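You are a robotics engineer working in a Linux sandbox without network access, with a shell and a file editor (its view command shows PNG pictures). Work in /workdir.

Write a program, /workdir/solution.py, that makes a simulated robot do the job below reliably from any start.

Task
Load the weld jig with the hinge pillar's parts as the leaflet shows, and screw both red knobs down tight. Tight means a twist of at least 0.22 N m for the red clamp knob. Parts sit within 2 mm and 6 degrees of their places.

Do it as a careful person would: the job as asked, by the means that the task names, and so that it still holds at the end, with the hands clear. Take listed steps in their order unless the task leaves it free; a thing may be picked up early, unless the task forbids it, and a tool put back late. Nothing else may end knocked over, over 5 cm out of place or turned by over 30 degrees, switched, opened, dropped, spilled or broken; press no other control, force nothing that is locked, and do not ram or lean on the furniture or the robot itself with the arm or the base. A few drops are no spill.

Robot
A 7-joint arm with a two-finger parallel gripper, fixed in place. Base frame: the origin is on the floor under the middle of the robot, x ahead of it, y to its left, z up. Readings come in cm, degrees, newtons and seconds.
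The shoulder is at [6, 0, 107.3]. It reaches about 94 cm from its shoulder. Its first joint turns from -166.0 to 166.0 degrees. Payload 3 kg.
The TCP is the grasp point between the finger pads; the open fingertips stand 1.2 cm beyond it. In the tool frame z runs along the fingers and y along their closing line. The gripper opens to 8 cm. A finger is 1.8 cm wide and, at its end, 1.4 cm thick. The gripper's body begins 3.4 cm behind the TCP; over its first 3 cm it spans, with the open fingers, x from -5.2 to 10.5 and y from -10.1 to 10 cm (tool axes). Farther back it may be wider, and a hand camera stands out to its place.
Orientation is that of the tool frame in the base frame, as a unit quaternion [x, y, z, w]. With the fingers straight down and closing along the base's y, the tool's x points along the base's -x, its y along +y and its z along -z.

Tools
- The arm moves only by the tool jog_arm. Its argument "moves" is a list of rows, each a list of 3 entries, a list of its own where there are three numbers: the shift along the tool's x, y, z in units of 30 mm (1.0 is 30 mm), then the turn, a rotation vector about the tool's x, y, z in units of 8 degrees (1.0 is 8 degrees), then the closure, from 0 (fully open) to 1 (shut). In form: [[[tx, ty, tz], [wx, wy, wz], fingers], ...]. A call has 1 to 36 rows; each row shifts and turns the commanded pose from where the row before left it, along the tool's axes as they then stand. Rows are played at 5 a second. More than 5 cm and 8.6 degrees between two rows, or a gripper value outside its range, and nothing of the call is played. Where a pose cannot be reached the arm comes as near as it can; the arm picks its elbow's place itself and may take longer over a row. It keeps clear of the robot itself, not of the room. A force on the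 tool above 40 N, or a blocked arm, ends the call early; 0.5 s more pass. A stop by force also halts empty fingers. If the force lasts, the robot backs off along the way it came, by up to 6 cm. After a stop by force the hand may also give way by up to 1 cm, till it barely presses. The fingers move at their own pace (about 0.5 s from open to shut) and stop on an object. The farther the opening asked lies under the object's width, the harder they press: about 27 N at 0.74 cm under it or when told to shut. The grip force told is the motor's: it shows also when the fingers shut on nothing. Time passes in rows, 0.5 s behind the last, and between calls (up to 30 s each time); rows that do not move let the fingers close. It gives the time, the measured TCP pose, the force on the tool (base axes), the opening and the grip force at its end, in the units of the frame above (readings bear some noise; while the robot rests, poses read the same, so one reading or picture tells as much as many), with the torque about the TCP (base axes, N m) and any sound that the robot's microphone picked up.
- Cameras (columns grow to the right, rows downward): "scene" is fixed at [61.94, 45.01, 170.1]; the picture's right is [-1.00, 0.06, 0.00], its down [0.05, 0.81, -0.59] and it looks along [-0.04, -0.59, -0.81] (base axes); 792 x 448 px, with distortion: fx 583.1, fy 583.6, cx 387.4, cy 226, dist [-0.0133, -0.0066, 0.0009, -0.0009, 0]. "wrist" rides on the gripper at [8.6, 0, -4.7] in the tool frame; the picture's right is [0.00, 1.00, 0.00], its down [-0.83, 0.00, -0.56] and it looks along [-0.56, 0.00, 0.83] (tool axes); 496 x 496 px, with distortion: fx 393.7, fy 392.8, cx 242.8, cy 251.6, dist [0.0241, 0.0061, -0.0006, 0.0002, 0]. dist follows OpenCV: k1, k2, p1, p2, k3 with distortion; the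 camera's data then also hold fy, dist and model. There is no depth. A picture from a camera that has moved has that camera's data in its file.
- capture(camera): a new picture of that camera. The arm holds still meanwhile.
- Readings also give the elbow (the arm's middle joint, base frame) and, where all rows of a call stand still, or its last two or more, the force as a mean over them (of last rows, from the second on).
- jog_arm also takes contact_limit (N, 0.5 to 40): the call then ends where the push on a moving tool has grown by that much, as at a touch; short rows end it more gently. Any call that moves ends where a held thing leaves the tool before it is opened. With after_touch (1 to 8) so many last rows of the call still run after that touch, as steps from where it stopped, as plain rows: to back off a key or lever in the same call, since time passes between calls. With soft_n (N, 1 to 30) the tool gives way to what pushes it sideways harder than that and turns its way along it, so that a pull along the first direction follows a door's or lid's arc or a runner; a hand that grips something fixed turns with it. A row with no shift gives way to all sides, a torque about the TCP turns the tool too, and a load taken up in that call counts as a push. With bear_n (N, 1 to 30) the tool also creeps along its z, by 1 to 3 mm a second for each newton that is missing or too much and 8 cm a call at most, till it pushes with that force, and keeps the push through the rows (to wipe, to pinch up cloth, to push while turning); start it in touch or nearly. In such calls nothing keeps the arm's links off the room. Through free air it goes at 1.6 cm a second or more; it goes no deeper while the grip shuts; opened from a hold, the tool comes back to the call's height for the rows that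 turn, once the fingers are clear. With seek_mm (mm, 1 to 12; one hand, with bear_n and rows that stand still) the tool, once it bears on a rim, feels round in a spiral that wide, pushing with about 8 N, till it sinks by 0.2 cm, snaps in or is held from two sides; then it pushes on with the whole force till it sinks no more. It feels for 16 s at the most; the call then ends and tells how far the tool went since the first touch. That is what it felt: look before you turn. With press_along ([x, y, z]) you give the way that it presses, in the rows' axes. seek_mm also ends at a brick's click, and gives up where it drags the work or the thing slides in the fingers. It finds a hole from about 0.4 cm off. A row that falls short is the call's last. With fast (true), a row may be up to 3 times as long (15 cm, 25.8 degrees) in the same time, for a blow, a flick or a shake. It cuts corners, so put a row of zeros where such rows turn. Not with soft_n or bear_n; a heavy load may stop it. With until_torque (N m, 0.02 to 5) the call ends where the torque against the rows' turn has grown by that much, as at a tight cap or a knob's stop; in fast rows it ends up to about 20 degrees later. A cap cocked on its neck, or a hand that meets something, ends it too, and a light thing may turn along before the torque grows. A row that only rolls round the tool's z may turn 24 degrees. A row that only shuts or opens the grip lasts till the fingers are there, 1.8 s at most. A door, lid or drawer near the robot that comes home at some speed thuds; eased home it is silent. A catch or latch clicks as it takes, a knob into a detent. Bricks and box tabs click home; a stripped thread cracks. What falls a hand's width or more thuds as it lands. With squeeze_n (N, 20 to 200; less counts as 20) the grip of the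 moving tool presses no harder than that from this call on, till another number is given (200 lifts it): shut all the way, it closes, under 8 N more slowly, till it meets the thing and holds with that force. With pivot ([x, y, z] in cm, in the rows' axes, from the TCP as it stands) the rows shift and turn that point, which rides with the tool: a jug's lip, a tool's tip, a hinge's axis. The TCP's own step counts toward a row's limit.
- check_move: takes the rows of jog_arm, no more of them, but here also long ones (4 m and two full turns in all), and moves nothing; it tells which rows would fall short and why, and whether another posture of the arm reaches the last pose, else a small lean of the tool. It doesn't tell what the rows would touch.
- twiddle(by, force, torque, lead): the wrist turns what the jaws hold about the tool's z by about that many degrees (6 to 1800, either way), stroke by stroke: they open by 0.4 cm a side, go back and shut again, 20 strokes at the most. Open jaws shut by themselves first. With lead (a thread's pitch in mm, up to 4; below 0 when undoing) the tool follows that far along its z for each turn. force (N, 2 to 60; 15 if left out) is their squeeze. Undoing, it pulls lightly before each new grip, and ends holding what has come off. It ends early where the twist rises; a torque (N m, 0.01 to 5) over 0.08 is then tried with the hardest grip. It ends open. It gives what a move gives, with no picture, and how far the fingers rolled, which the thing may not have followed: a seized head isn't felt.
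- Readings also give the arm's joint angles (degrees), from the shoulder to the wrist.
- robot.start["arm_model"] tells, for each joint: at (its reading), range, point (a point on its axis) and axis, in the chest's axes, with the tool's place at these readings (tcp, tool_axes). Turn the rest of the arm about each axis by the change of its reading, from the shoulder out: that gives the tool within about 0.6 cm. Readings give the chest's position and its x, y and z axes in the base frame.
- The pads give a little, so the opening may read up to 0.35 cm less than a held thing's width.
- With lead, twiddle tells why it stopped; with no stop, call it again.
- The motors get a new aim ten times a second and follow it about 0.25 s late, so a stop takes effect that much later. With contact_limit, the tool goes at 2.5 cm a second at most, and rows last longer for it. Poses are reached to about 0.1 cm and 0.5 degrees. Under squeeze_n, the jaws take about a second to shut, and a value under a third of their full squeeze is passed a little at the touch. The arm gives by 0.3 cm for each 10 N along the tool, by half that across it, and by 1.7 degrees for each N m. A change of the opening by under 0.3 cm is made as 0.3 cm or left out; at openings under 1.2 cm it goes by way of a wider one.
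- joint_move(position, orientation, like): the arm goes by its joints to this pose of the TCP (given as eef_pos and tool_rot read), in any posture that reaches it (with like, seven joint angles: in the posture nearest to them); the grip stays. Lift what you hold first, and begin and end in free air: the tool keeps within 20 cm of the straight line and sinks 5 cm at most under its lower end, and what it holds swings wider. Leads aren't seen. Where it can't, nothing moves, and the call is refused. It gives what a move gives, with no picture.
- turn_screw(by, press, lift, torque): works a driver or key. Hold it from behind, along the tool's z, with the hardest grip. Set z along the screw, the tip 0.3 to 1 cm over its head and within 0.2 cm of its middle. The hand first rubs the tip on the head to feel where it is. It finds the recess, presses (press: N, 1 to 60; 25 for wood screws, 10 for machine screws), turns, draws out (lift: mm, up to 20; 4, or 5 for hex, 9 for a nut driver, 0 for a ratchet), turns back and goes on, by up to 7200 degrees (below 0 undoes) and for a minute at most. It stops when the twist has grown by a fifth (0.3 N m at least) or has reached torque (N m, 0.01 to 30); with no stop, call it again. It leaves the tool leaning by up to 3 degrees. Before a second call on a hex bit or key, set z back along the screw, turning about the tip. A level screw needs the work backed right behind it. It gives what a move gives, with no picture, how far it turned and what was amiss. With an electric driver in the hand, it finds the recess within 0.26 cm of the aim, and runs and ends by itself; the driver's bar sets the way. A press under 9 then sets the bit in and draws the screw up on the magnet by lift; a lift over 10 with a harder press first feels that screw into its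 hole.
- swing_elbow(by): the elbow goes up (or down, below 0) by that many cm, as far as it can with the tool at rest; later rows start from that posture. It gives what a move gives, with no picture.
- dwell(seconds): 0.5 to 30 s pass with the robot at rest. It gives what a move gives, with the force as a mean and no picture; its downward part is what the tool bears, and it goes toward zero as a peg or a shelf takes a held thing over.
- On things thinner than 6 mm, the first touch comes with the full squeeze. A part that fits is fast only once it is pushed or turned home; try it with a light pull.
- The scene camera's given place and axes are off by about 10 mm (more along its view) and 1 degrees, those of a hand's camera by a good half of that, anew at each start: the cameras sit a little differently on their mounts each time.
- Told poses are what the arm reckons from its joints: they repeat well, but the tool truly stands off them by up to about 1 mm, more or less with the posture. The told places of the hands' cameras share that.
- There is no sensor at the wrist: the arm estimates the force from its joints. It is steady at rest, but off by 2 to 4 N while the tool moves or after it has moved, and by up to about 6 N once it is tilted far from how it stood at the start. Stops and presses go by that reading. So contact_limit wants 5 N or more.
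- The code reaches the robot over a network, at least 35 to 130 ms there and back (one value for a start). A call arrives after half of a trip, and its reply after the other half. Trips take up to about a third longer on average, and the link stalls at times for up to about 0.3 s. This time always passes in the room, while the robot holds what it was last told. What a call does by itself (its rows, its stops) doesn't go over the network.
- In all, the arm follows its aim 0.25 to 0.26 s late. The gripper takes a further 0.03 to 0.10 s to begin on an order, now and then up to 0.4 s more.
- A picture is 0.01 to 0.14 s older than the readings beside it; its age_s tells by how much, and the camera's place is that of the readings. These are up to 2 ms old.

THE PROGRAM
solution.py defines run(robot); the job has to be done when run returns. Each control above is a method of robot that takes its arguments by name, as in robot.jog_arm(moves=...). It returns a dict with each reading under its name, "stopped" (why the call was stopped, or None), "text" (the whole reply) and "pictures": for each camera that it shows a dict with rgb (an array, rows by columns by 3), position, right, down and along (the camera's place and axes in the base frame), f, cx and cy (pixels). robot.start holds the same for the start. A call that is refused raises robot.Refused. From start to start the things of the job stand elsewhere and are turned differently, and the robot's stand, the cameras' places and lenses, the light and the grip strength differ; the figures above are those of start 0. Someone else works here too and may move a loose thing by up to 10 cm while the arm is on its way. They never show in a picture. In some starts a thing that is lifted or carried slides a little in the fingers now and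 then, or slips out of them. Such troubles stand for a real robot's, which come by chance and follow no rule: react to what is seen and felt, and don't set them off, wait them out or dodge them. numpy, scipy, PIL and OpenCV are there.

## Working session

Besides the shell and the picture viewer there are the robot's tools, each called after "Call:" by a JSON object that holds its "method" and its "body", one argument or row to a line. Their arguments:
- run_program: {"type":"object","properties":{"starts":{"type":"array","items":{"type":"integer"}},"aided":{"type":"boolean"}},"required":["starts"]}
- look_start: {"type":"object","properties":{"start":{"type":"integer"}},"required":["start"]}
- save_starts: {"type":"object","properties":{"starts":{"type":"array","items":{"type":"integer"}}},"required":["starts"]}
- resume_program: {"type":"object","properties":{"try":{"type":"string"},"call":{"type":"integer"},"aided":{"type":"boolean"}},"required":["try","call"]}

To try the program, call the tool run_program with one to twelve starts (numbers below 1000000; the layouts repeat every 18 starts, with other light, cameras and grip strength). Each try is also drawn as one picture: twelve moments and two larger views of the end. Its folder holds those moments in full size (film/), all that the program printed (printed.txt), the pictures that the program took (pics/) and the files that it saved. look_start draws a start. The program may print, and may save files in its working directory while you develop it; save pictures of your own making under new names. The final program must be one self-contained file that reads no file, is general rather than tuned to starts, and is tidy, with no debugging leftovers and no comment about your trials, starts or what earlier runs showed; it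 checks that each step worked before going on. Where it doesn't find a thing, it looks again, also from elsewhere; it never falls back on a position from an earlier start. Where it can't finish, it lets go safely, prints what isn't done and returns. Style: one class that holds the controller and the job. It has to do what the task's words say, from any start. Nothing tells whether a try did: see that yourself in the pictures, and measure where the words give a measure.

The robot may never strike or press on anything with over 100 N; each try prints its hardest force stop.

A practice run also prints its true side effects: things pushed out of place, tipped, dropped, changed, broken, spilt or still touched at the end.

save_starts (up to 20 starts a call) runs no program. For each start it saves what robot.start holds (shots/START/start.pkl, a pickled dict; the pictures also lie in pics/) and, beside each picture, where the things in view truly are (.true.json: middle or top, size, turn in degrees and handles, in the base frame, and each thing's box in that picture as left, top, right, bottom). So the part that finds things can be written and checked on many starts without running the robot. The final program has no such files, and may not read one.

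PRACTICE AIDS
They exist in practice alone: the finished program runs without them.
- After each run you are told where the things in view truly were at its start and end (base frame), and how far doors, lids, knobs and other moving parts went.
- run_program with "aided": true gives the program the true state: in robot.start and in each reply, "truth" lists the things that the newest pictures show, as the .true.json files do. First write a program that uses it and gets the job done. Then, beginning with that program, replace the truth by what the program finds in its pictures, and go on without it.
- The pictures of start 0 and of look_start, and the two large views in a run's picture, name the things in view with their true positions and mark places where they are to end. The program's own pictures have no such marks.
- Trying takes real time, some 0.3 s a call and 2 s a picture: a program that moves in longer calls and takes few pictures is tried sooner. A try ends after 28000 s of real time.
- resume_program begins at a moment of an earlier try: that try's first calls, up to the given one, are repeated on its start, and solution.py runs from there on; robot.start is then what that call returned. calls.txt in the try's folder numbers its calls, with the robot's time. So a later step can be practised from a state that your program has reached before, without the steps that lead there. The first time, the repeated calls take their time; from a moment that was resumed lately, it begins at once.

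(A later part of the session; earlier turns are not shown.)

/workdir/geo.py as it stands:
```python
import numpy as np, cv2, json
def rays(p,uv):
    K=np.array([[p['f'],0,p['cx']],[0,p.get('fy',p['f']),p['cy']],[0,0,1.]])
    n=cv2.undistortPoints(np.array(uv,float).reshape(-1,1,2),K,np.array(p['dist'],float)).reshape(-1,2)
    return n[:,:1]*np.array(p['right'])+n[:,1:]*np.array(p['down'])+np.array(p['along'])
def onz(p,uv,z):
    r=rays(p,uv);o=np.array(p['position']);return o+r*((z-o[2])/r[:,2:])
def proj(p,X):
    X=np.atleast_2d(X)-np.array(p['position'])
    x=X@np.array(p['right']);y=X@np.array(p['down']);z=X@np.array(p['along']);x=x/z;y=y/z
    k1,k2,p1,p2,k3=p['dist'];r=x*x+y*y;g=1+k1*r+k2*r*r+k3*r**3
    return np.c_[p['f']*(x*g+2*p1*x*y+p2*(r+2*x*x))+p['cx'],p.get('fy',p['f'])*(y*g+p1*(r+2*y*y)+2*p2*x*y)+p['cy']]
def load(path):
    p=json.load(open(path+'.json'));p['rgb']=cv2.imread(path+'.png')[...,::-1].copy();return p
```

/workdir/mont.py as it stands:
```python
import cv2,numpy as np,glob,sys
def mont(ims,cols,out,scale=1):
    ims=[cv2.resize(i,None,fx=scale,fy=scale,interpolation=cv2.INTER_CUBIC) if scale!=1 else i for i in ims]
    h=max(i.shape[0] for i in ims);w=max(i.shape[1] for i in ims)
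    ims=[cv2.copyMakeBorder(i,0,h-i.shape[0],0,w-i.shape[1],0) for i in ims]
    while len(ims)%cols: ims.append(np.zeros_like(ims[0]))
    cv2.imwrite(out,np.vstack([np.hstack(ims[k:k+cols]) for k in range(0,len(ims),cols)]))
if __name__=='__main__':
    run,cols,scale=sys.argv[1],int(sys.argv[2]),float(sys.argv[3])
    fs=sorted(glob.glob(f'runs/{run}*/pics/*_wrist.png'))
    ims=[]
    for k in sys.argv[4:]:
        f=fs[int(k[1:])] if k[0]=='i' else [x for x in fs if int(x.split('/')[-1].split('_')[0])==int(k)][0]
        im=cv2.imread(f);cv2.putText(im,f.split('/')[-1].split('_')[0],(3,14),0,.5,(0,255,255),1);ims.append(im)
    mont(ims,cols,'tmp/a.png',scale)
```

View /workdir/tmp/b.png

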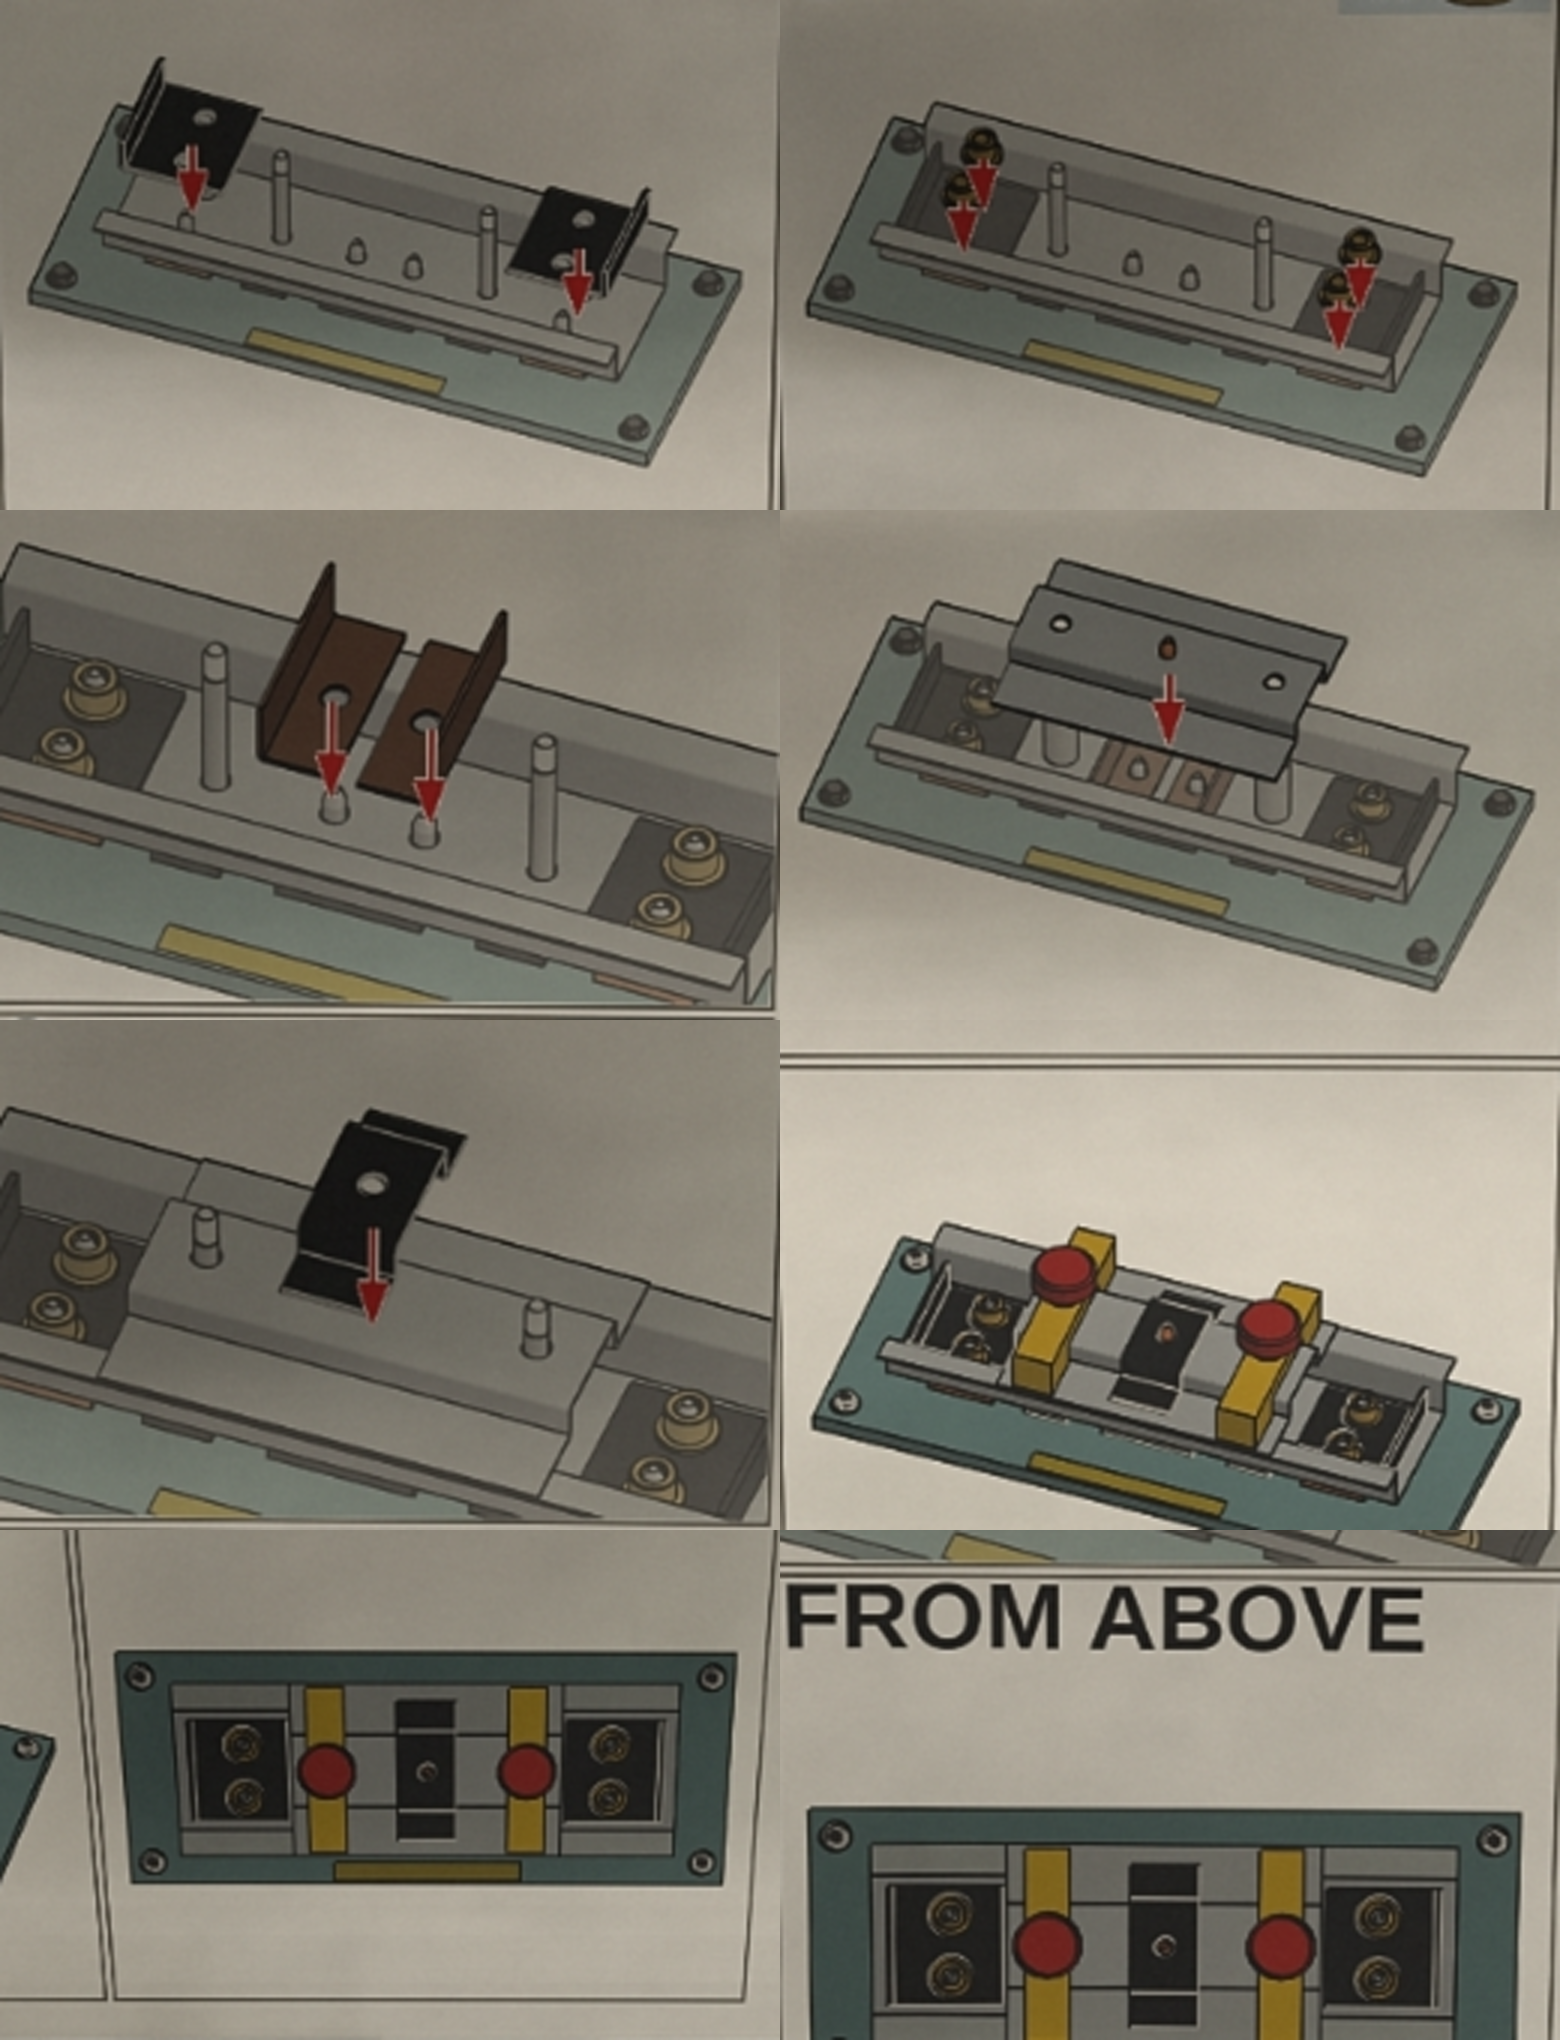

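View /workdir/tmp/a.png

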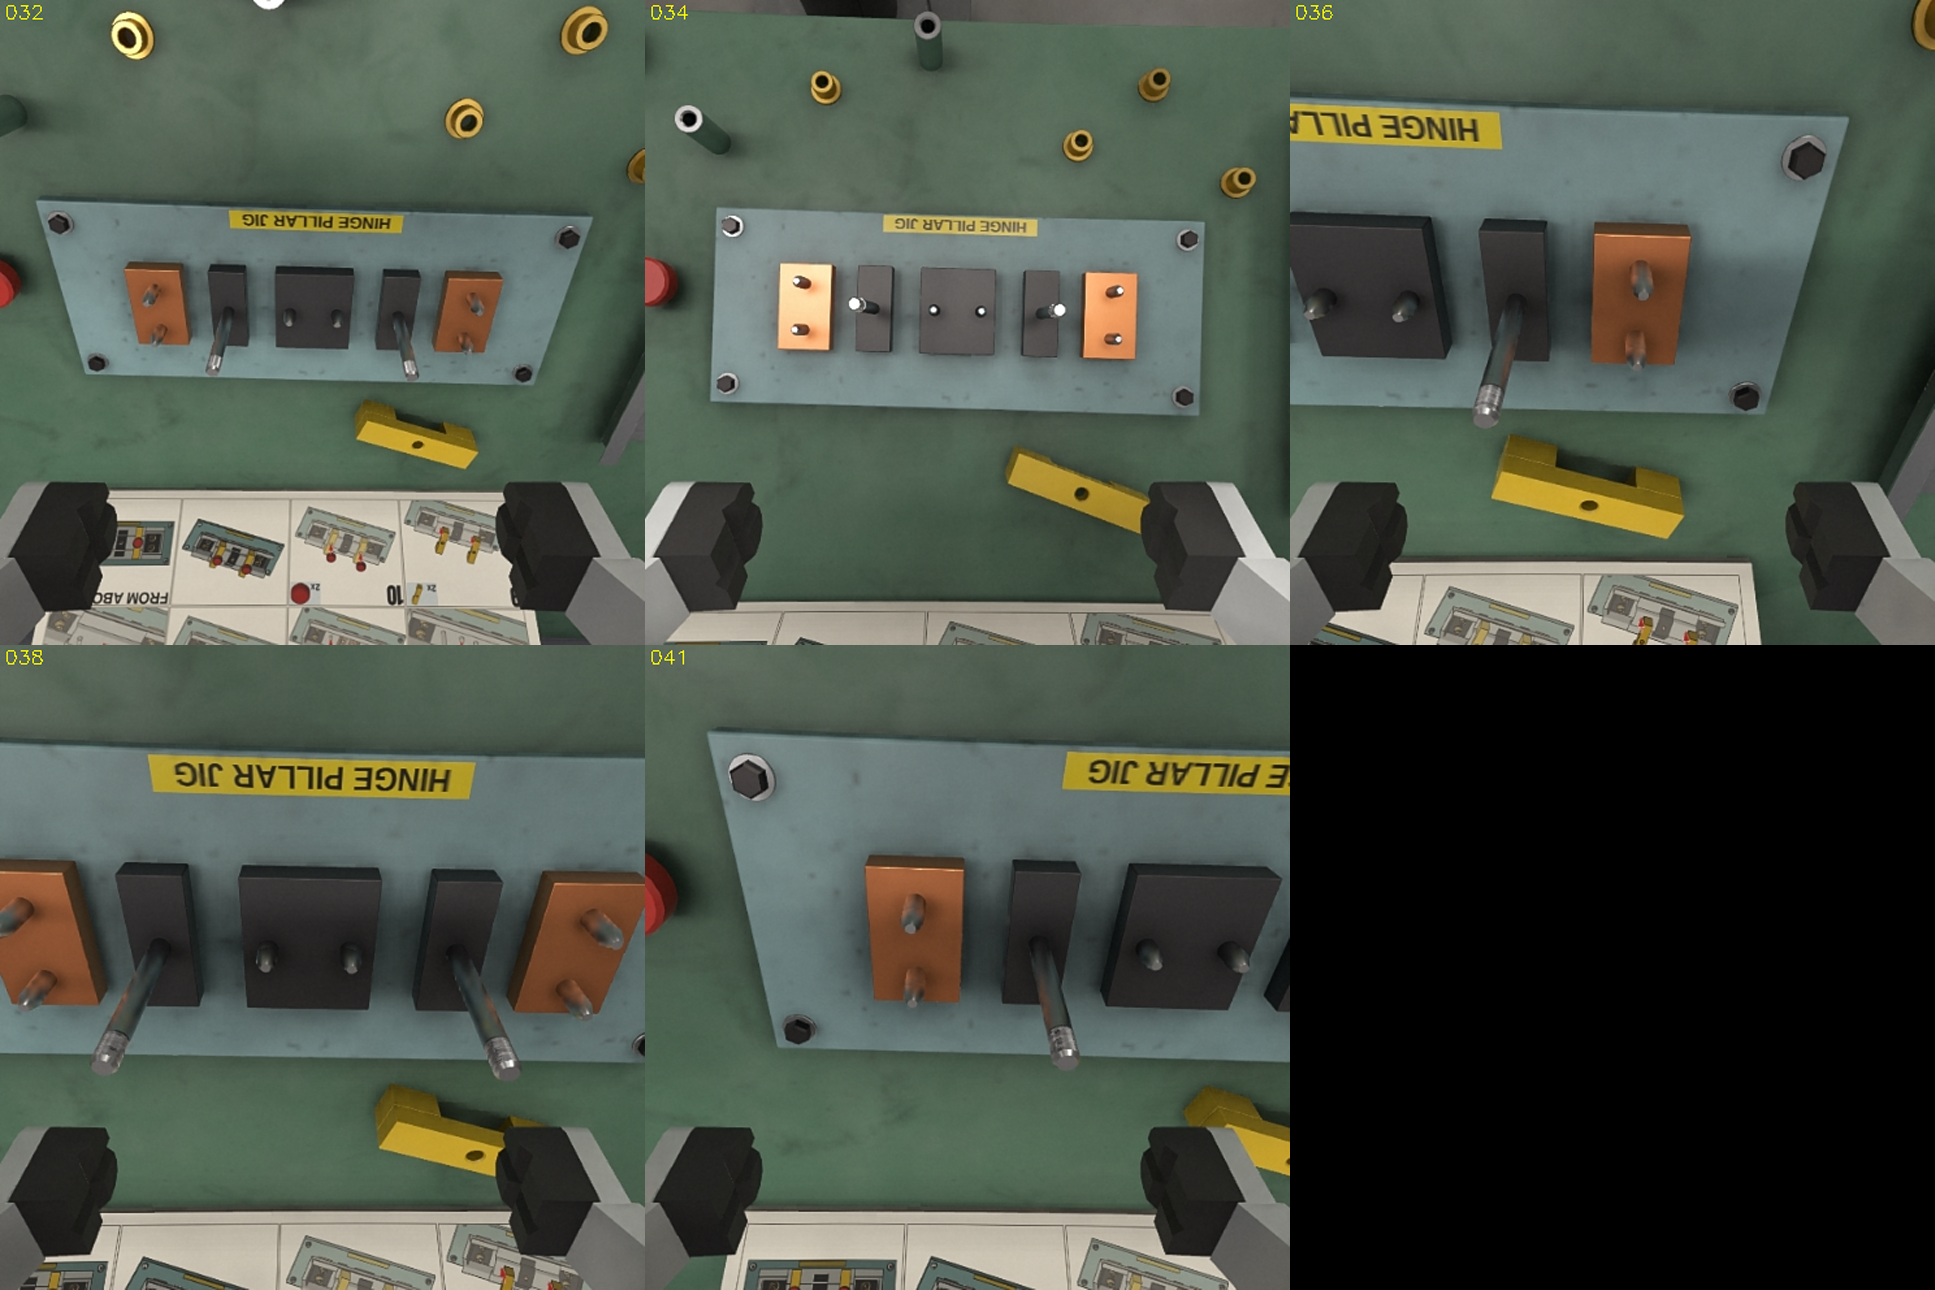

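```bash
cd /workdir; python3 -c "
from geo import *
p=load('shots/13/pics/000_scene')
print(onz(p,[(393,187)],76.5))
print(onz(p,[(1195-792,130),(1312-792,192)],74))
print(p['position'],p['along'])
"
cat > solution.py <<'E'
import numpy as np, pickle
from scipy.spatial.transform import Rotation as Rot
def tool(az,pitch=0):
    a=np.radians(az)
    x=-np.array([np.cos(a),np.sin(a),0]);z=np.array([0,0,-1.]);y=np.cross(z,x)
    return Rot.from_matrix(np.c_[x,y,z])*Rot.from_euler('y',-pitch,degrees=True)
class C:
    def __init__(s,robot):
        s.r=robot; s.last=robot.start; s.g=0.0; s.az=0; s.pitch=0; s.log=[]
    def pose(s):
        return np.array(s.last['eef_pos']),Rot.from_quat(s.last['tool_rot'])
    def go(s,p,az,pitch=0,**kw):
        p0,R0=s.pose(); p=np.array(p,float)
        n=int(max(1,np.ceil(np.linalg.norm(p-p0)/4),np.ceil((abs(az-s.az)+abs(pitch-s.pitch))/7.5)))
        rows=[];Rc=R0
        for i in range(n):
            t=(i+1)/n;Rn=tool(s.az+(az-s.az)*t,s.pitch+(pitch-s.pitch)*t)
            rows.append([list(Rc.inv().apply((p-p0)/n)/3),list((Rc.inv()*Rn).as_rotvec(degrees=True)/8),s.g]); Rc=Rn
        rows+= [[[0,0,0],[0,0,0],s.g]]
        for i in range(0,len(rows),36):
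            s.last=s.r.jog_arm(moves=rows[i:i+36],**kw)
        p1,R1=s.pose(); s.az=az; s.pitch=pitch
        print('go',np.round(p,2),az,'err',np.round(p1-p,2),np.round((Rc.inv()*R1).as_rotvec(degrees=True),2),s.last['stopped'],s.last['joint angles'],s.last['force'])
    def snap(s,tag,cam='wrist'):
        pic=s.r.capture(camera=cam)['pictures'][cam]
        s.log.append(dict(tag=tag,pic=pic,last={k:v for k,v in s.last.items() if k!='pictures'}))
    def cam(s,tag,target,az,el,dist):
        R=tool(az,el-34.2)
        c=np.array(target)-R.apply([-.562,0,.827])*dist
        s.go(c-R.apply([8.6,0,-4.7]),az,el-34.2)
        s.snap(tag)
def run(robot):
    c=C(robot)
    J=np.array([55.5,2.5,77.])
    for az in (-90,-45,0,45,90,135,180): c.cam('jig',J,az,34,25)
    c.cam('jig',J,0,0,35); c.cam('jig',J,0,55,32)
    for d in (-8,8):
        c.cam('jig',J+[0,d,0],0,34,19); c.cam('jig',J+[0,d,0],0,10,21)
    for tag,P,dist in [('tube',(45.8,16.1,77),17),('nut',(47.4,29.7,75),16),('chan',(50.1,38.3,75),30),('bulk',(40.4,48.5,75),16),('bridge',(68.3,18.5,75),19),('hinge',(38.9,-19,75),16),('knob',(40.7,-29.5,75),16),('close',(53.7,-25.3,75),19),('saddle',(44.2,-44.5,75),16)]:
        r=np.degrees(np.arctan2(P[1],P[0]-6))
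        c.go([P[0],P[1],92],r)
        for da,el in ((-80,34),(0,10),(0,46),(90,34),(170,34)):
            if tag=='bridge' and da>100: continue
            c.cam(tag,P,r+da,el,dist+(3 if el>40 else 0))
        c.go(c.pose()[0]*[1,1,0]+[0,0,92],r)
    p=robot.start['pictures']['scene']
    H=p['position']+p['along']*55
    c.go([40,-45,115],-60)
    for az in (-130,-85,-40,5,50):
        c.go(H+[0,0,-5],az); c.snap('hand','scene')
    pickle.dump(c.log,open('log.pkl','wb'))
E
```

```text
[[57.40590576 10.57226399 76.5       ]]
[[76.86940373 30.32595972 74.        ]
 [83.9175706  -9.14007043 74.        ]]
[-14.84, -79.1, 179.67] [0.4325, 0.5507, -0.7139]
```

Call:
{"method": "save_starts", "body": {
  "starts": [18,28,36,46,1000,5003]
}}

```text
shots/18: start.pkl, pics/000_scene.true.json, pics/000_wrist.true.json
shots/28: start.pkl, pics/000_scene.true.json, pics/000_wrist.true.json
shots/36: start.pkl, pics/000_scene.true.json, pics/000_wrist.true.json
shots/46: start.pkl, pics/000_scene.true.json, pics/000_wrist.true.json
shots/1000: start.pkl, pics/000_scene.true.json, pics/000_wrist.true.json
shots/5003: start.pkl, pics/000_scene.true.json, pics/000_wrist.true.json
```

```bash
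cd /workdir; python3 -c "
import json,pickle
for s in (0,18,36,10,28,46,1000,17,5003):
    a=json.load(open(f'shots/{s}/pics/000_scene.true.json'))['things']
    d=pickle.load(open(f'shots/{s}/start.pkl','rb'))
    print(s,d['eef_pos'],d['pictures']['scene']['position'],d['pictures']['wrist']['f'],d['pictures']['wrist']['cx'],d['pictures']['wrist']['dist'],[(t['name'].split()[-1][:4],t['centre'][:2],t['yaw']) for t in a[:5]])
"; sed -i 's/J=np.array(\[55.5,2.5,77.\])/J=np.array([57.4,10,77.])/' solution.py
```

```text
0 [39.15, 12.35, 105.69] [ 61.94  45.01 170.1 ] 393.7 242.8 [ 0.0241  0.0061 -0.0006  0.0002  0.    ] [('chan', [77.4, -5.3], -45.0), ('plat', [28.2, -42.1], -29.0), ('bulk', [91.8, 7.3], -161.0), ('tube', [42.7, -15.2], 147.0), ('brid', [72.6, -28.9], -64.0)]
18 [32.57, -43.12, 104.43] [ 50.84  38.35 176.38] 393.7 242.8 [ 0.0241  0.0061 -0.0006  0.0002  0.    ] [('chan', [77.4, -5.3], -45.0), ('plat', [28.2, -42.1], -29.0), ('bulk', [91.8, 7.3], -161.0), ('tube', [42.7, -15.2], 147.0), ('brid', [72.6, -28.9], -64.0)]
36 [39.63, 19.44, 109.46] [ 80.41  63.35 142.46] 393.7 242.8 [ 0.0241  0.0061 -0.0006  0.0002  0.    ] [('chan', [77.4, -5.3], -45.0), ('plat', [28.2, -42.1], -29.0), ('bulk', [91.8, 7.3], -161.0), ('tube', [42.7, -15.2], 147.0), ('brid', [72.6, -28.9], -64.0)]
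10 [49.29, -9.73, 101.78] [-51.51 -81.58 174.63] 393.7 242.8 [ 0.0241  0.0061 -0.0006  0.0002  0.    ] [('chan', [72.9, -13.9], 124.0), ('plat', [5.1, -61.8], -145.0), ('bulk', [88.7, 0.6], 52.0), ('tube', [49.8, -57.6], -61.0), ('brid', [63.3, -42.1], -12.0)]
28 [45.7, -21.58, 108.42] [ 52.64  54.17 144.14] 393.7 242.8 [ 0.0241  0.0061 -0.0006  0.0002  0.    ] [('chan', [72.9, -13.9], 124.0), ('plat', [5.1, -61.8], -145.0), ('bulk', [88.7, 0.6], 52.0), ('tube', [49.8, -57.6], -61.0), ('brid', [63.3, -42.1], -12.0)]
46 [14.34, -43.99, 106.68] [ 61.4   71.75 179.77] 393.7 242.8 [ 0.0241  0.0061 -0.0006  0.0002  0.    ] [('chan', [72.9, -13.9], 124.0), ('plat', [5.1, -61.8], -145.0), ('bulk', [88.7, 0.6], 52.0), ('tube', [49.8, -57.6], -61.0), ('brid', [63.3, -42.1], -12.0)]
1000 [52.82, -1.86, 110.26] [-34.71 -53.75 200.91] 393.7 242.8 [ 0.0241  0.0061 -0.0006  0.0002  0.    ] [('chan', [72.9, -13.9], 124.0), ('plat', [5.1, -61.8], -145.0), ('bulk', [88.7, 0.6], 52.0), ('tube', [49.8, -57.6], -61.0), ('brid', [63.3, -42.1], -12.0)]
17 [7.87, 38.91, 112.22] [ 43.97 -26.56 172.68] 393.7 242.8 [ 0.0241  0.0061 -0.0006  0.0002  0.    ] [('chan', [15.9, 60.8], 49.0), ('plat', [68.3, -1.1], 6.0), ('bulk', [-4.0, 68.9], -165.0), ('tube', [50.9, 2.3], -57.0), ('brid', [40.7, 52.6], -134.0)]
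5003 [41.72, 21.69, 101.49] [-48.97  52.19 148.15] 393.7 242.8 [ 0.0241  0.0061 -0.0006  0.0002  0.    ] [('chan', [15.9, 60.8], 49.0), ('plat', [68.3, -1.1], 6.0), ('bulk', [-4.0, 68.9], -165.0), ('tube', [50.9, 2.3], -57.0), ('brid', [40.7, 52.6], -134.0)]
```

Call:
{"method": "run_program", "body": {
  "starts": [13]
}}

```text
start 13: the program ran to its end; ended at 246 s after 143 calls; force stops 0; side effects: none; picture: runs/006_start13/film.png
truly, at the start (base frame, cm): long pillar channel middle [50.1, 38.3, 75.5], turned 1.0 degrees; black hinge plate middle [38.9, -19.0, 75.1], turned -13.0 degrees; brown bulkhead middle [52.8, 53.5, 75.3], turned 72.0 degrees; crush tube middle [66.4, -17.0, 76.1], turned -21.0 degrees; yellow clamp bridge middle [68.3, 18.5, 75.3], turned 62.0 degrees; black hinge plate middle [56.1, -45.6, 75.1], turned 170.0 degrees; brown bulkhead middle [40.4, 48.5, 75.3], turned -45.0 degrees; crush tube middle [45.8, 16.1, 76.1], turned -150.0 degrees; yellow clamp bridge middle [67.7, -0.8, 75.3], turned 141.0 degrees; round weld nut middle [42.6, 9.4, 74.6], turned 32.0 degrees; round weld nut middle [47.4, 29.7, 74.6], turned 179.0 degrees; round weld nut middle [38.7, -5.8, 74.6], turned 140.0 degrees; round weld nut middle [52.6, -13.5, 74.6], turned 95.0 degrees; short closing plate middle [53.7, -25.3, 75.3], turned 21.0 degrees; black saddle bracket middle [44.2, -44.5, 74.8], turned 90.0 degrees; red clamp knob middle [40.7, -29.5, 75.2], turned 15.0 degrees
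truly, at the end (base frame, cm): long pillar channel middle [50.1, 38.3, 75.5], turned 1.0 degrees; black hinge plate middle [38.9, -19.0, 75.1], turned -13.0 degrees; brown bulkhead middle [52.8, 53.5, 75.3], turned 72.0 degrees; crush tube middle [66.4, -17.0, 76.1], turned -21.0 degrees; yellow clamp bridge middle [68.3, 18.5, 75.3], turned 62.0 degrees; black hinge plate middle [56.1, -45.6, 75.1], turned 170.0 degrees; brown bulkhead middle [40.4, 48.5, 75.3], turned -45.0 degrees; crush tube middle [45.8, 16.1, 76.1], turned -150.0 degrees; yellow clamp bridge middle [67.7, -0.8, 75.3], turned 141.0 degrees; round weld nut middle [42.6, 9.4, 74.6], turned 32.0 degrees; round weld nut middle [47.4, 29.7, 74.6], turned 179.0 degrees; round weld nut middle [38.7, -5.8, 74.6], turned 140.0 degrees; round weld nut middle [52.6, -13.5, 74.6], turned 95.0 degrees; short closing plate middle [53.7, -25.3, 75.3], turned 21.0 degrees; black saddle bracket middle [44.2, -44.5, 74.8], turned 90.0 degrees; red clamp knob middle [40.7, -29.5, 75.2], turned 15.0 degrees
0.01 -0.06] [ 0.2  -0.32  0.22] None [-26.1, 6.6, -1.8, 150.0, -0.3, 11.3, 0.6] [0.1, 0.6, -1.0]
go [ 52.74 -27.1   86.02] 62.058595891307974 err [-0.07 -0.03 -0.08] [-0.22 -0.06 -0.05] None [-40.2, 18.6, 9.7, 129.3, -6.0, 32.7, -88.1] [-0.6, 0.1, 0.2]
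go [ 55.31 -26.55  86.02] 142.058595891308 err [0.01 0.06 0.07] [-0.07  0.31 -0.24] None [-51.5, 22.3, 22.8, 125.3, -15.4, 34.4, -159.8] [0.1, 0.6, -1.9]
go [ 55.32 -26.49  92.  ] -27.941404108692023 err [ 0.01 -0.02  0.06] [0.06 0.22 0.41] None [-26.7, 13.9, -1.6, 124.5, 0.6, 41.8, -0.4] [0.7, -0.9, -1.9]
go [ 44.2 -44.5  92. ] -49.35631898986821 err [ 0.02 -0.03 -0.09] [-0.06  0.15 -0.22] None [-40.7, 18.1, -8.9, 118.6, 4.0, 43.7, -3.0] [-0.4, -0.1, -0.6]
go [ 44.43 -44.22  83.53] -129.3563189898682 err [0.11 0.03 0.01] [ 0.05 -0.05  0.08] None [-28.6, 28.9, -20.1, 118.8, 17.1, 35.1, 69.0] [-1.9, -0.6, -1.1]
go [ 46.25 -46.88  82.94] -49.35631898986821 err [ 0.04 -0.05  0.06] [-0.01 -0.18 -0.05] None [-46.2, 43.8, -4.0, 87.2, 2.8, 73.1, -1.7] [-1.3, -0.2, -2.1]
go [ 41.41 -41.25  85.36] -49.35631898986821 err [-0.02 -0.    0.  ] [-0.07  0.09  0.07] None [-44.8, 17.8, -3.9, 136.6, 4.6, 13.9, -3.4] [-0.2, 0.2, -1.7]
go [ 43.93 -44.74  83.53] 40.64368101013179 err [ 0.    0.01 -0.01] [ 0.14  0.09 -0.47] None [-62.2, 27.8, 12.3, 119.2, -10.8, 33.9, -83.3] [0.0, -0.5, -0.3]
go [ 44.38 -44.81  83.53] 120.64368101013179 err [-0.02 -0.04  0.01] [0.27 0.04 0.39] None [-77.9, 31.2, 28.3, 117.8, -24.0, 36.4, -153.8] [-0.5, -0.3, -0.5]
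go [ 44.36 -44.85  92.  ] -49.35631898986821 err [0.   0.06 0.08] [-0.05 -0.1  -0.22] None [-52.0, 18.1, 2.7, 118.2, -1.1, 43.7, 0.4] [-0.6, -1.0, -1.4]
go [ 40. -45. 115.] -60 err [ 0.1  -0.05 -0.04] [0.21 0.14 0.1 ] None [-51.7, 0.6, -1.1, 106.1, -0.2, 73.4, 7.3] [0.0, -0.8, -2.0]
go [  8.95 -48.81 135.41] -130 err [ 0.04  0.09 -0.02] [ 0.26 -0.01 -0.05] None [-66.5, -7.2, -17.8, 84.2, -2.4, 102.8, 45.3] [-1.4, 1.5, -2.0]
go [  8.95 -48.81 135.41] -85 err [-0.01 -0.01  0.01] [-0.23 -0.25  0.22] None [-63.2, -7.5, -20.9, 84.4, -2.6, 102.4, 0.8] [-0.8, -0.8, -1.2]
go [  8.95 -48.81 135.41] -40 err [ 0.03 -0.03 -0.01] [-0.03  0.25 -0.23] None [-59.8, -7.3, -23.8, 83.9, -3.2, 103.0, -44.3] [-1.2, 0.8, -0.9]
go [  8.95 -48.81 135.41] 5 err [-0.08 -0.01 -0.05] [ 0.01 -0.23  0.3 ] None [-62.8, -7.4, -21.4, 84.2, -2.5, 102.7, -89.2] [0.1, 0.4, -3.0]
go [  8.95 -48.81 135.41] 50 err [ 0.01 -0.04  0.04] [ 0.16  0.2  -0.16] None [-59.0, -7.7, -24.4, 84.2, -3.3, 102.5, -134.1] [-0.8, -0.4, -1.4]
```

```bash
cd /workdir; ls runs/006_start13; python3 -c "
import pickle,cv2,numpy as np
from mont import mont
L=pickle.load(open('runs/006_start13/log.pkl','rb'))
print([(i,l['tag']) for i,l in enumerate(L)])
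im=lambda i:L[i]['pic']['rgb'][...,::-1].copy()
h=[i for i,l in enumerate(L) if l['tag']=='hand']
mont([im(i)[20:380,180:620] for i in h],3,'tmp/b.png',1.4)
def pick(t,ks): 
    q=[i for i,l in enumerate(L) if l['tag']==t]; return [im(q[k])[130:370,123:363] for k in ks]
mont(sum([pick(t,(0,1,2,3)) for t in ('tube','nut','bulk','hinge')],[]),4,'tmp/a.png',1.7)
"; awk '{print}' runs/006_start13/printed.txt | head -20 | cut -c1-200
```

```text
calls.txt
film
film.png
log.pkl
pics
printed.txt
solution.py
[(0, 'jig'), (1, 'jig'), (2, 'jig'), (3, 'jig'), (4, 'jig'), (5, 'jig'), (6, 'jig'), (7, 'jig'), (8, 'jig'), (9, 'jig'), (10, 'jig'), (11, 'jig'), (12, 'jig'), (13, 'tube'), (14, 'tube'), (15, 'tube'), (16, 'tube'), (17, 'tube'), (18, 'nut'), (19, 'nut'), (20, 'nut'), (21, 'nut'), (22, 'nut'), (23, 'chan'), (24, 'chan'), (25, 'chan'), (26, 'chan'), (27, 'chan'), (28, 'bulk'), (29, 'bulk'), (30, 'bulk'), (31, 'bulk'), (32, 'bulk'), (33, 'bridge'), (34, 'bridge'), (35, 'bridge'), (36, 'bridge'), (37, 'hinge'), (38, 'hinge'), (39, 'hinge'), (40, 'hinge'), (41, 'hinge'), (42, 'knob'), (43, 'knob'), (44, 'knob'), (45, 'knob'), (46, 'knob'), (47, 'close'), (48, 'close'), (49, 'close'), (50, 'close'), (51, 'close'), (52, 'saddle'), (53, 'saddle'), (54, 'saddle'), (55, 'saddle'), (56, 'saddle'), (57, 'hand'), (58, 'hand'), (59, 'hand'), (60, 'hand'), (61, 'hand')]
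go [57.4  15.39 92.99] -90 err [-0.02  0.01  0.03] [ 0.08  0.2  -0.08] None [14.6, 9.4, 2.1, 129.3, 0.1, 41.3, 106.5] [-0.8, -0.4, -1.3]
go [53.59 13.81 92.99] -45 err [ 0.02 -0.01  0.07] [ 0.27 -0.44 -0.08] None [11.6, 3.5, 4.6, 137.3, -0.9, 39.3, 61.8] [1.7, -0.9, -2.0]
go [52.01 10.   92.99] 0 err [ 0.03  0.02 -0.03] [-0.46  0.26  0.23] None [8.5, 0.1, 3.7, 141.8, 0.8, 38.5, 11.8] [-0.4, -0.1, -1.8]
go [53.59  6.19 92.99] 45 err [-0.06  0.02  0.03] [ 0.36 -0.17 -0.03] None [5.9, 1.0, 1.6, 140.8, -0.6, 38.0, -37.0] [-1.1, 1.3, -0.5]
go [57.4   4.61 92.99] 90 err [-0.03  0.01  0.02] [-0.4  -0.12 -0.16] None [2.8, 6.6, 2.3, 133.2, -0.5, 40.7, -84.7] [-0.1, 0.5, 0.7]
go [61.21  6.19 92.99] 135 err [ 0.01  0.06 -0.01] [ 0.07  0.27 -0.08] None [0.0, 12.2, 6.6, 125.6, -2.6, 42.0, -126.8] [-0.9, -0.5, -2.3]
go [62.79 10.   92.99] 180 err [ 0.03 -0.07  0.04] [-0.11  0.14  0.11] None [-2.9, 15.5, 13.2, 120.9, -5.2, 43.7, -166.4] [-1.0, 0.1, -0.7]
go [ 61.87  10.   103.27] 0 err [ 0.13 -0.06 -0.04] [-0.18  0.35  0.19] None [13.7, 28.7, -7.1, 82.2, 7.4, 103.7, 6.1] [0.3, -0.5, -2.0]
go [40.9  10.   94.01] 0 err [-0.08  0.04 -0.03] [-0.02 -0.4  -0.11] None [10.9, -24.3, 3.3, 173.7, -20.4, 10.5, 33.4] [-0.9, 0.6, -0.4]
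go [55.36  2.   88.02] 0 err [ 0.06 -0.05 -0.11] [-0.23  0.14 -0.11] None [16.5, 10.3, -13.8, 138.3, 4.9, 32.2, -1.5] [-0.9, -0.7, -2.0]
go [59.67  2.   89.87] 0 err [-0.1   0.02  0.05] [0.11 0.04 0.02] None [13.9, 24.8, -13.0, 108.9, 6.0, 71.3, -2.3] [0.5, 0.7, -0.2]
go [55.36 18.   88.02] 0 err [ 0.04  0.07 -0.  ] [-0.11  0.14  0.11] None [27.3, 14.0, -7.1, 132.1, 3.5, 34.3, 17.7] [-1.4, 0.4, -0.4]
go [59.67 18.   89.87] 0 err [-0.01 -0.07 -0.04] [ 0.25 -0.19 -0.06] None [21.5, 28.4, -5.6, 102.8, 9.2, 72.5, 11.3] [0.5, -1.1, 0.1]
go [45.8 16.1 92. ] 22.024445563760203 err [0.05 0.08 0.05] [ 0.02 -0.11 -0.12] None [25.4, -5.1, -3.4, 150.2, -0.5, 34.8, 0.3] [-0.4, -1.1, -2.0]
go [45.31 16.88 86.36] -57.9755544362398 err [-0.    0.04 -0.05] [0.01 0.06 0.02] None [24.5, 3.7, -1.2, 151.3, 0.6, 25.0, 80.8] [-0.2, -0.3, 0.4]
go [48.55 17.21 85.93] 22.024445563760203 err [-0.04 -0.05 -0.02] [-0.2  -0.03 -0.18] None [20.1, 17.5, 1.8, 127.2, -0.4, 59.6, 0.1] [-0.3, -1.6, -0.5]
go [41.16 14.22 88.05] 22.024445563760203 err [-0.01  0.03  0.03] [0.21 0.03 0.22] None [20.2, -7.5, 2.0, 167.2, 0.1, 8.4, 0.3] [0.7, 0.6, -1.1]
go [46.15 15.25 86.36] 112.0244455637602 err [ 0.04  0.   -0.02] [-0.19 -0.07 -0.15] None [28.9, 4.0, -7.9, 150.8, 1.0, 25.5, -91.9] [-0.2, 0.3, -2.1]
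go [46.7  16.29 86.36] 192.0244455637602 err [-0.02 -0.06 -0.06] [-0.05  0.26  0.09] None [23.0, 4.9, -1.2, 149.6, 0.1, 25.1, -170.2] [-1.0, 0.2, -0.4]
go [46.68 16.23 92.  ] 22.024445563760203 err [0.   0.06 0.13] [0.09 0.13 0.24] None [22.5, -3.9, -0.7, 148.5, -0.2, 35.4, 0.2] [-1.6, -0.6, -1.2]
```

View /workdir/tmp/b.png

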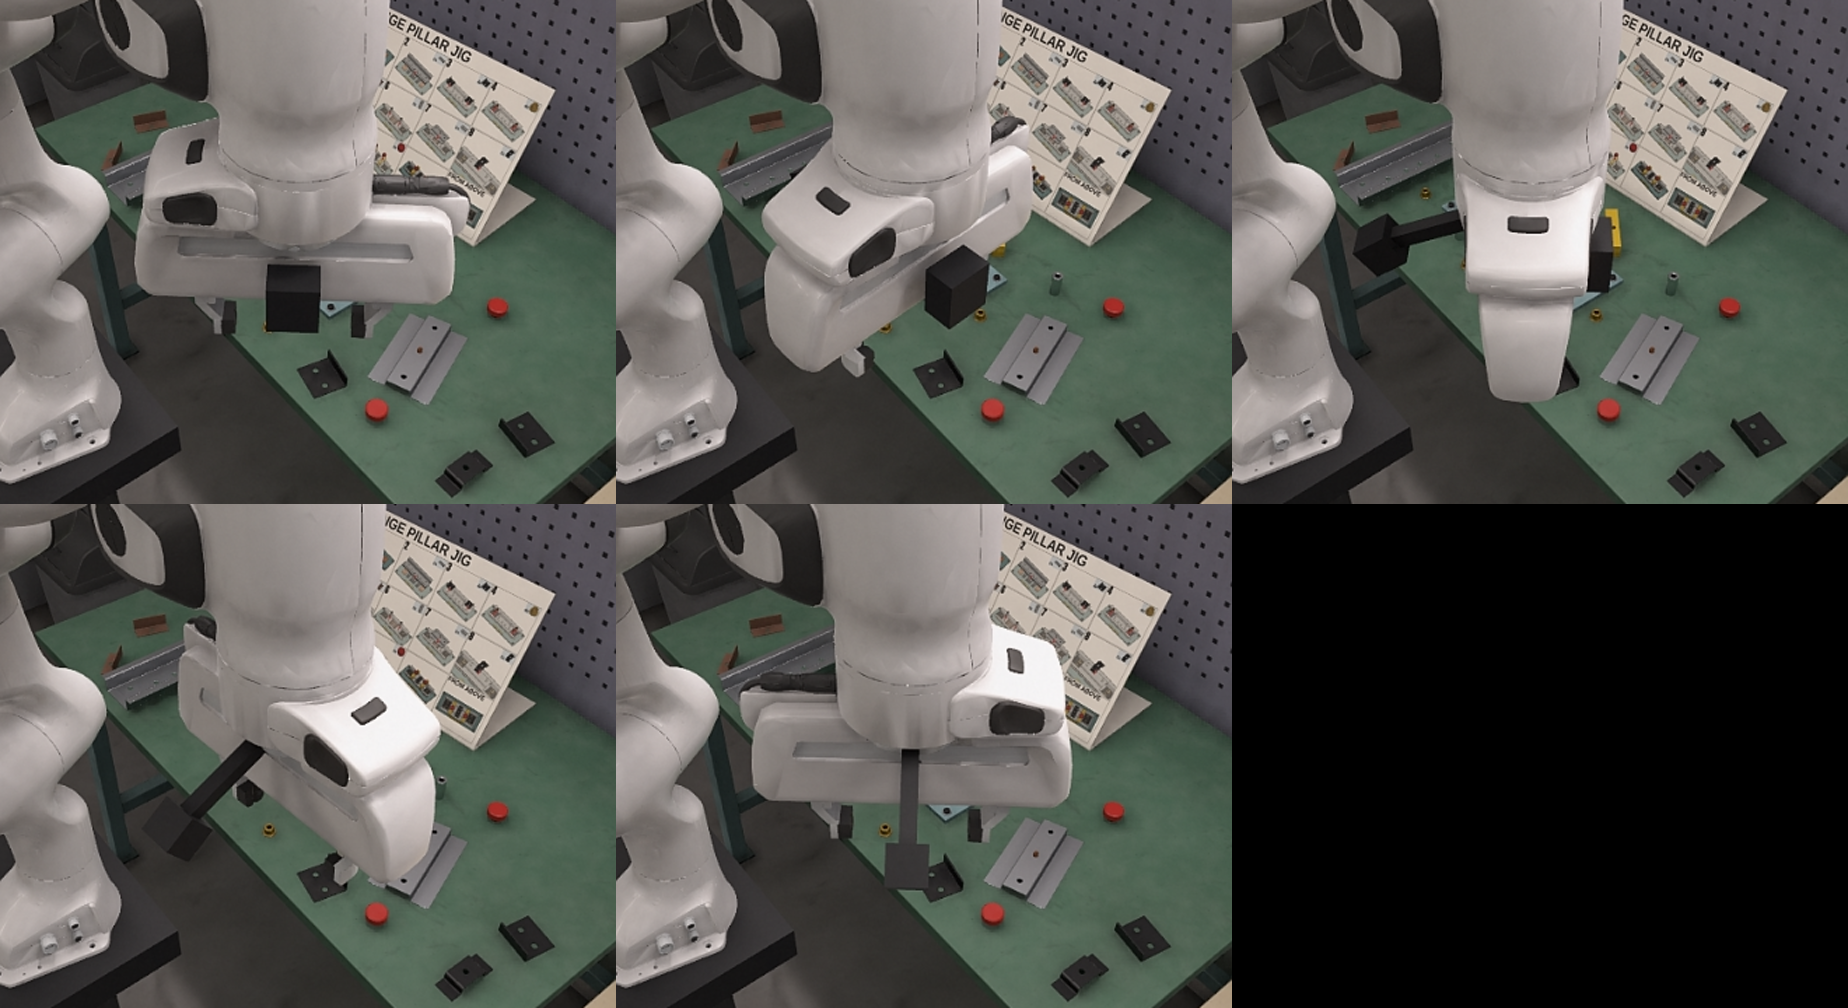

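View /workdir/tmp/a.png

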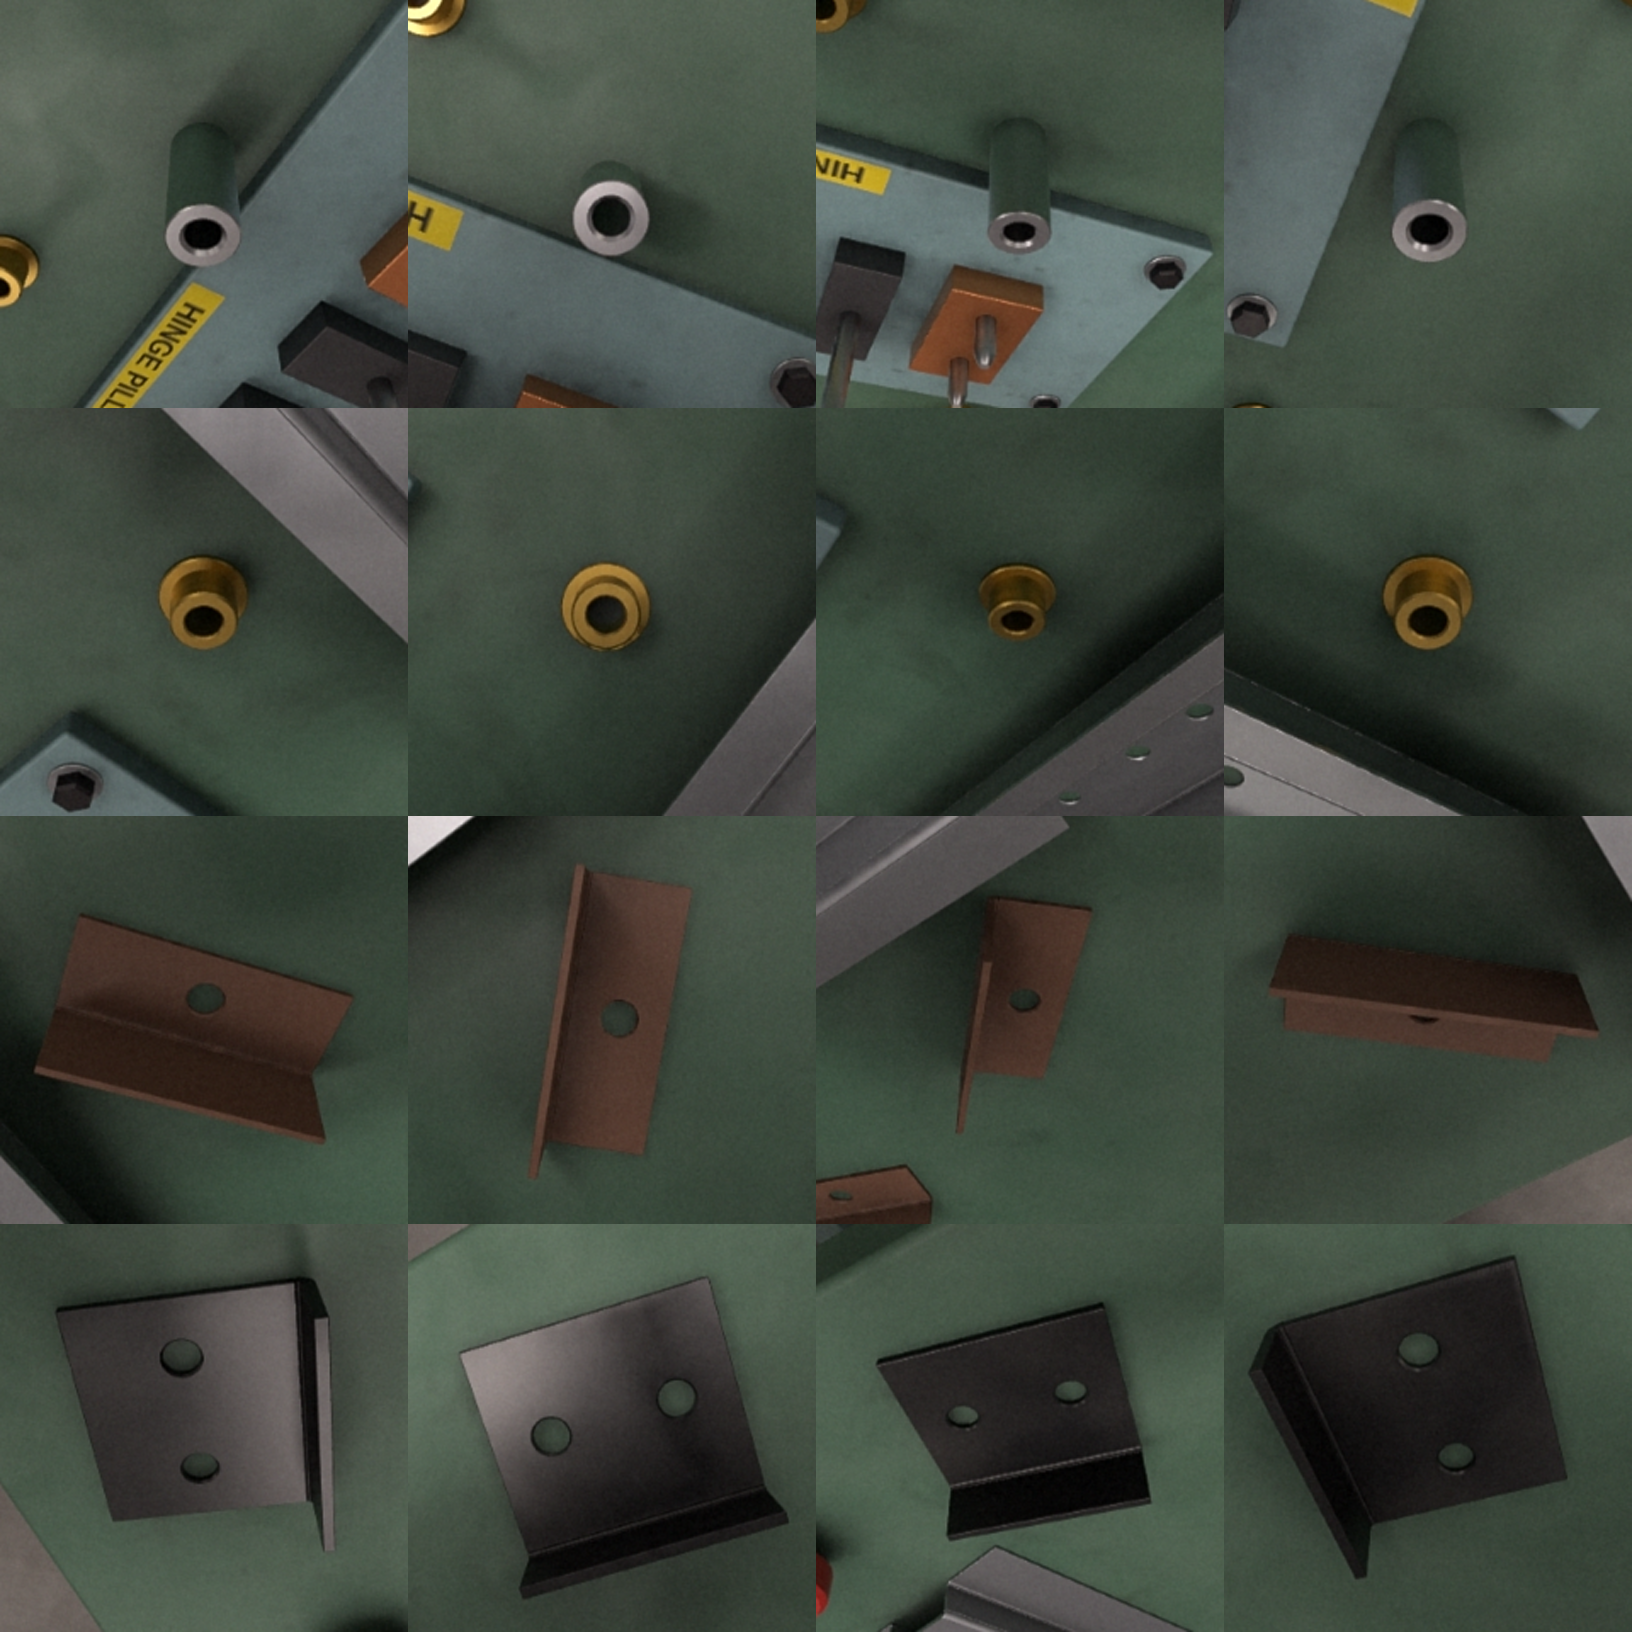

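```bash
cd /workdir; python3 -c "
import pickle,cv2,numpy as np
from mont import mont
L=pickle.load(open('runs/006_start13/log.pkl','rb'))
im=lambda i:L[i]['pic']['rgb'][...,::-1].copy()
c=lambda i:cv2.resize(im(i)[110:390,103:383],(496,496),interpolation=cv2.INTER_CUBIC)
mont([im(23),im(24),im(25),im(26),im(47),im(48),im(49),im(50),c(52),c(53),c(54),c(55),c(33),c(34),c(42),c(44)],4,'tmp/a.png',0.85)
"
```

```text
(no output)
```

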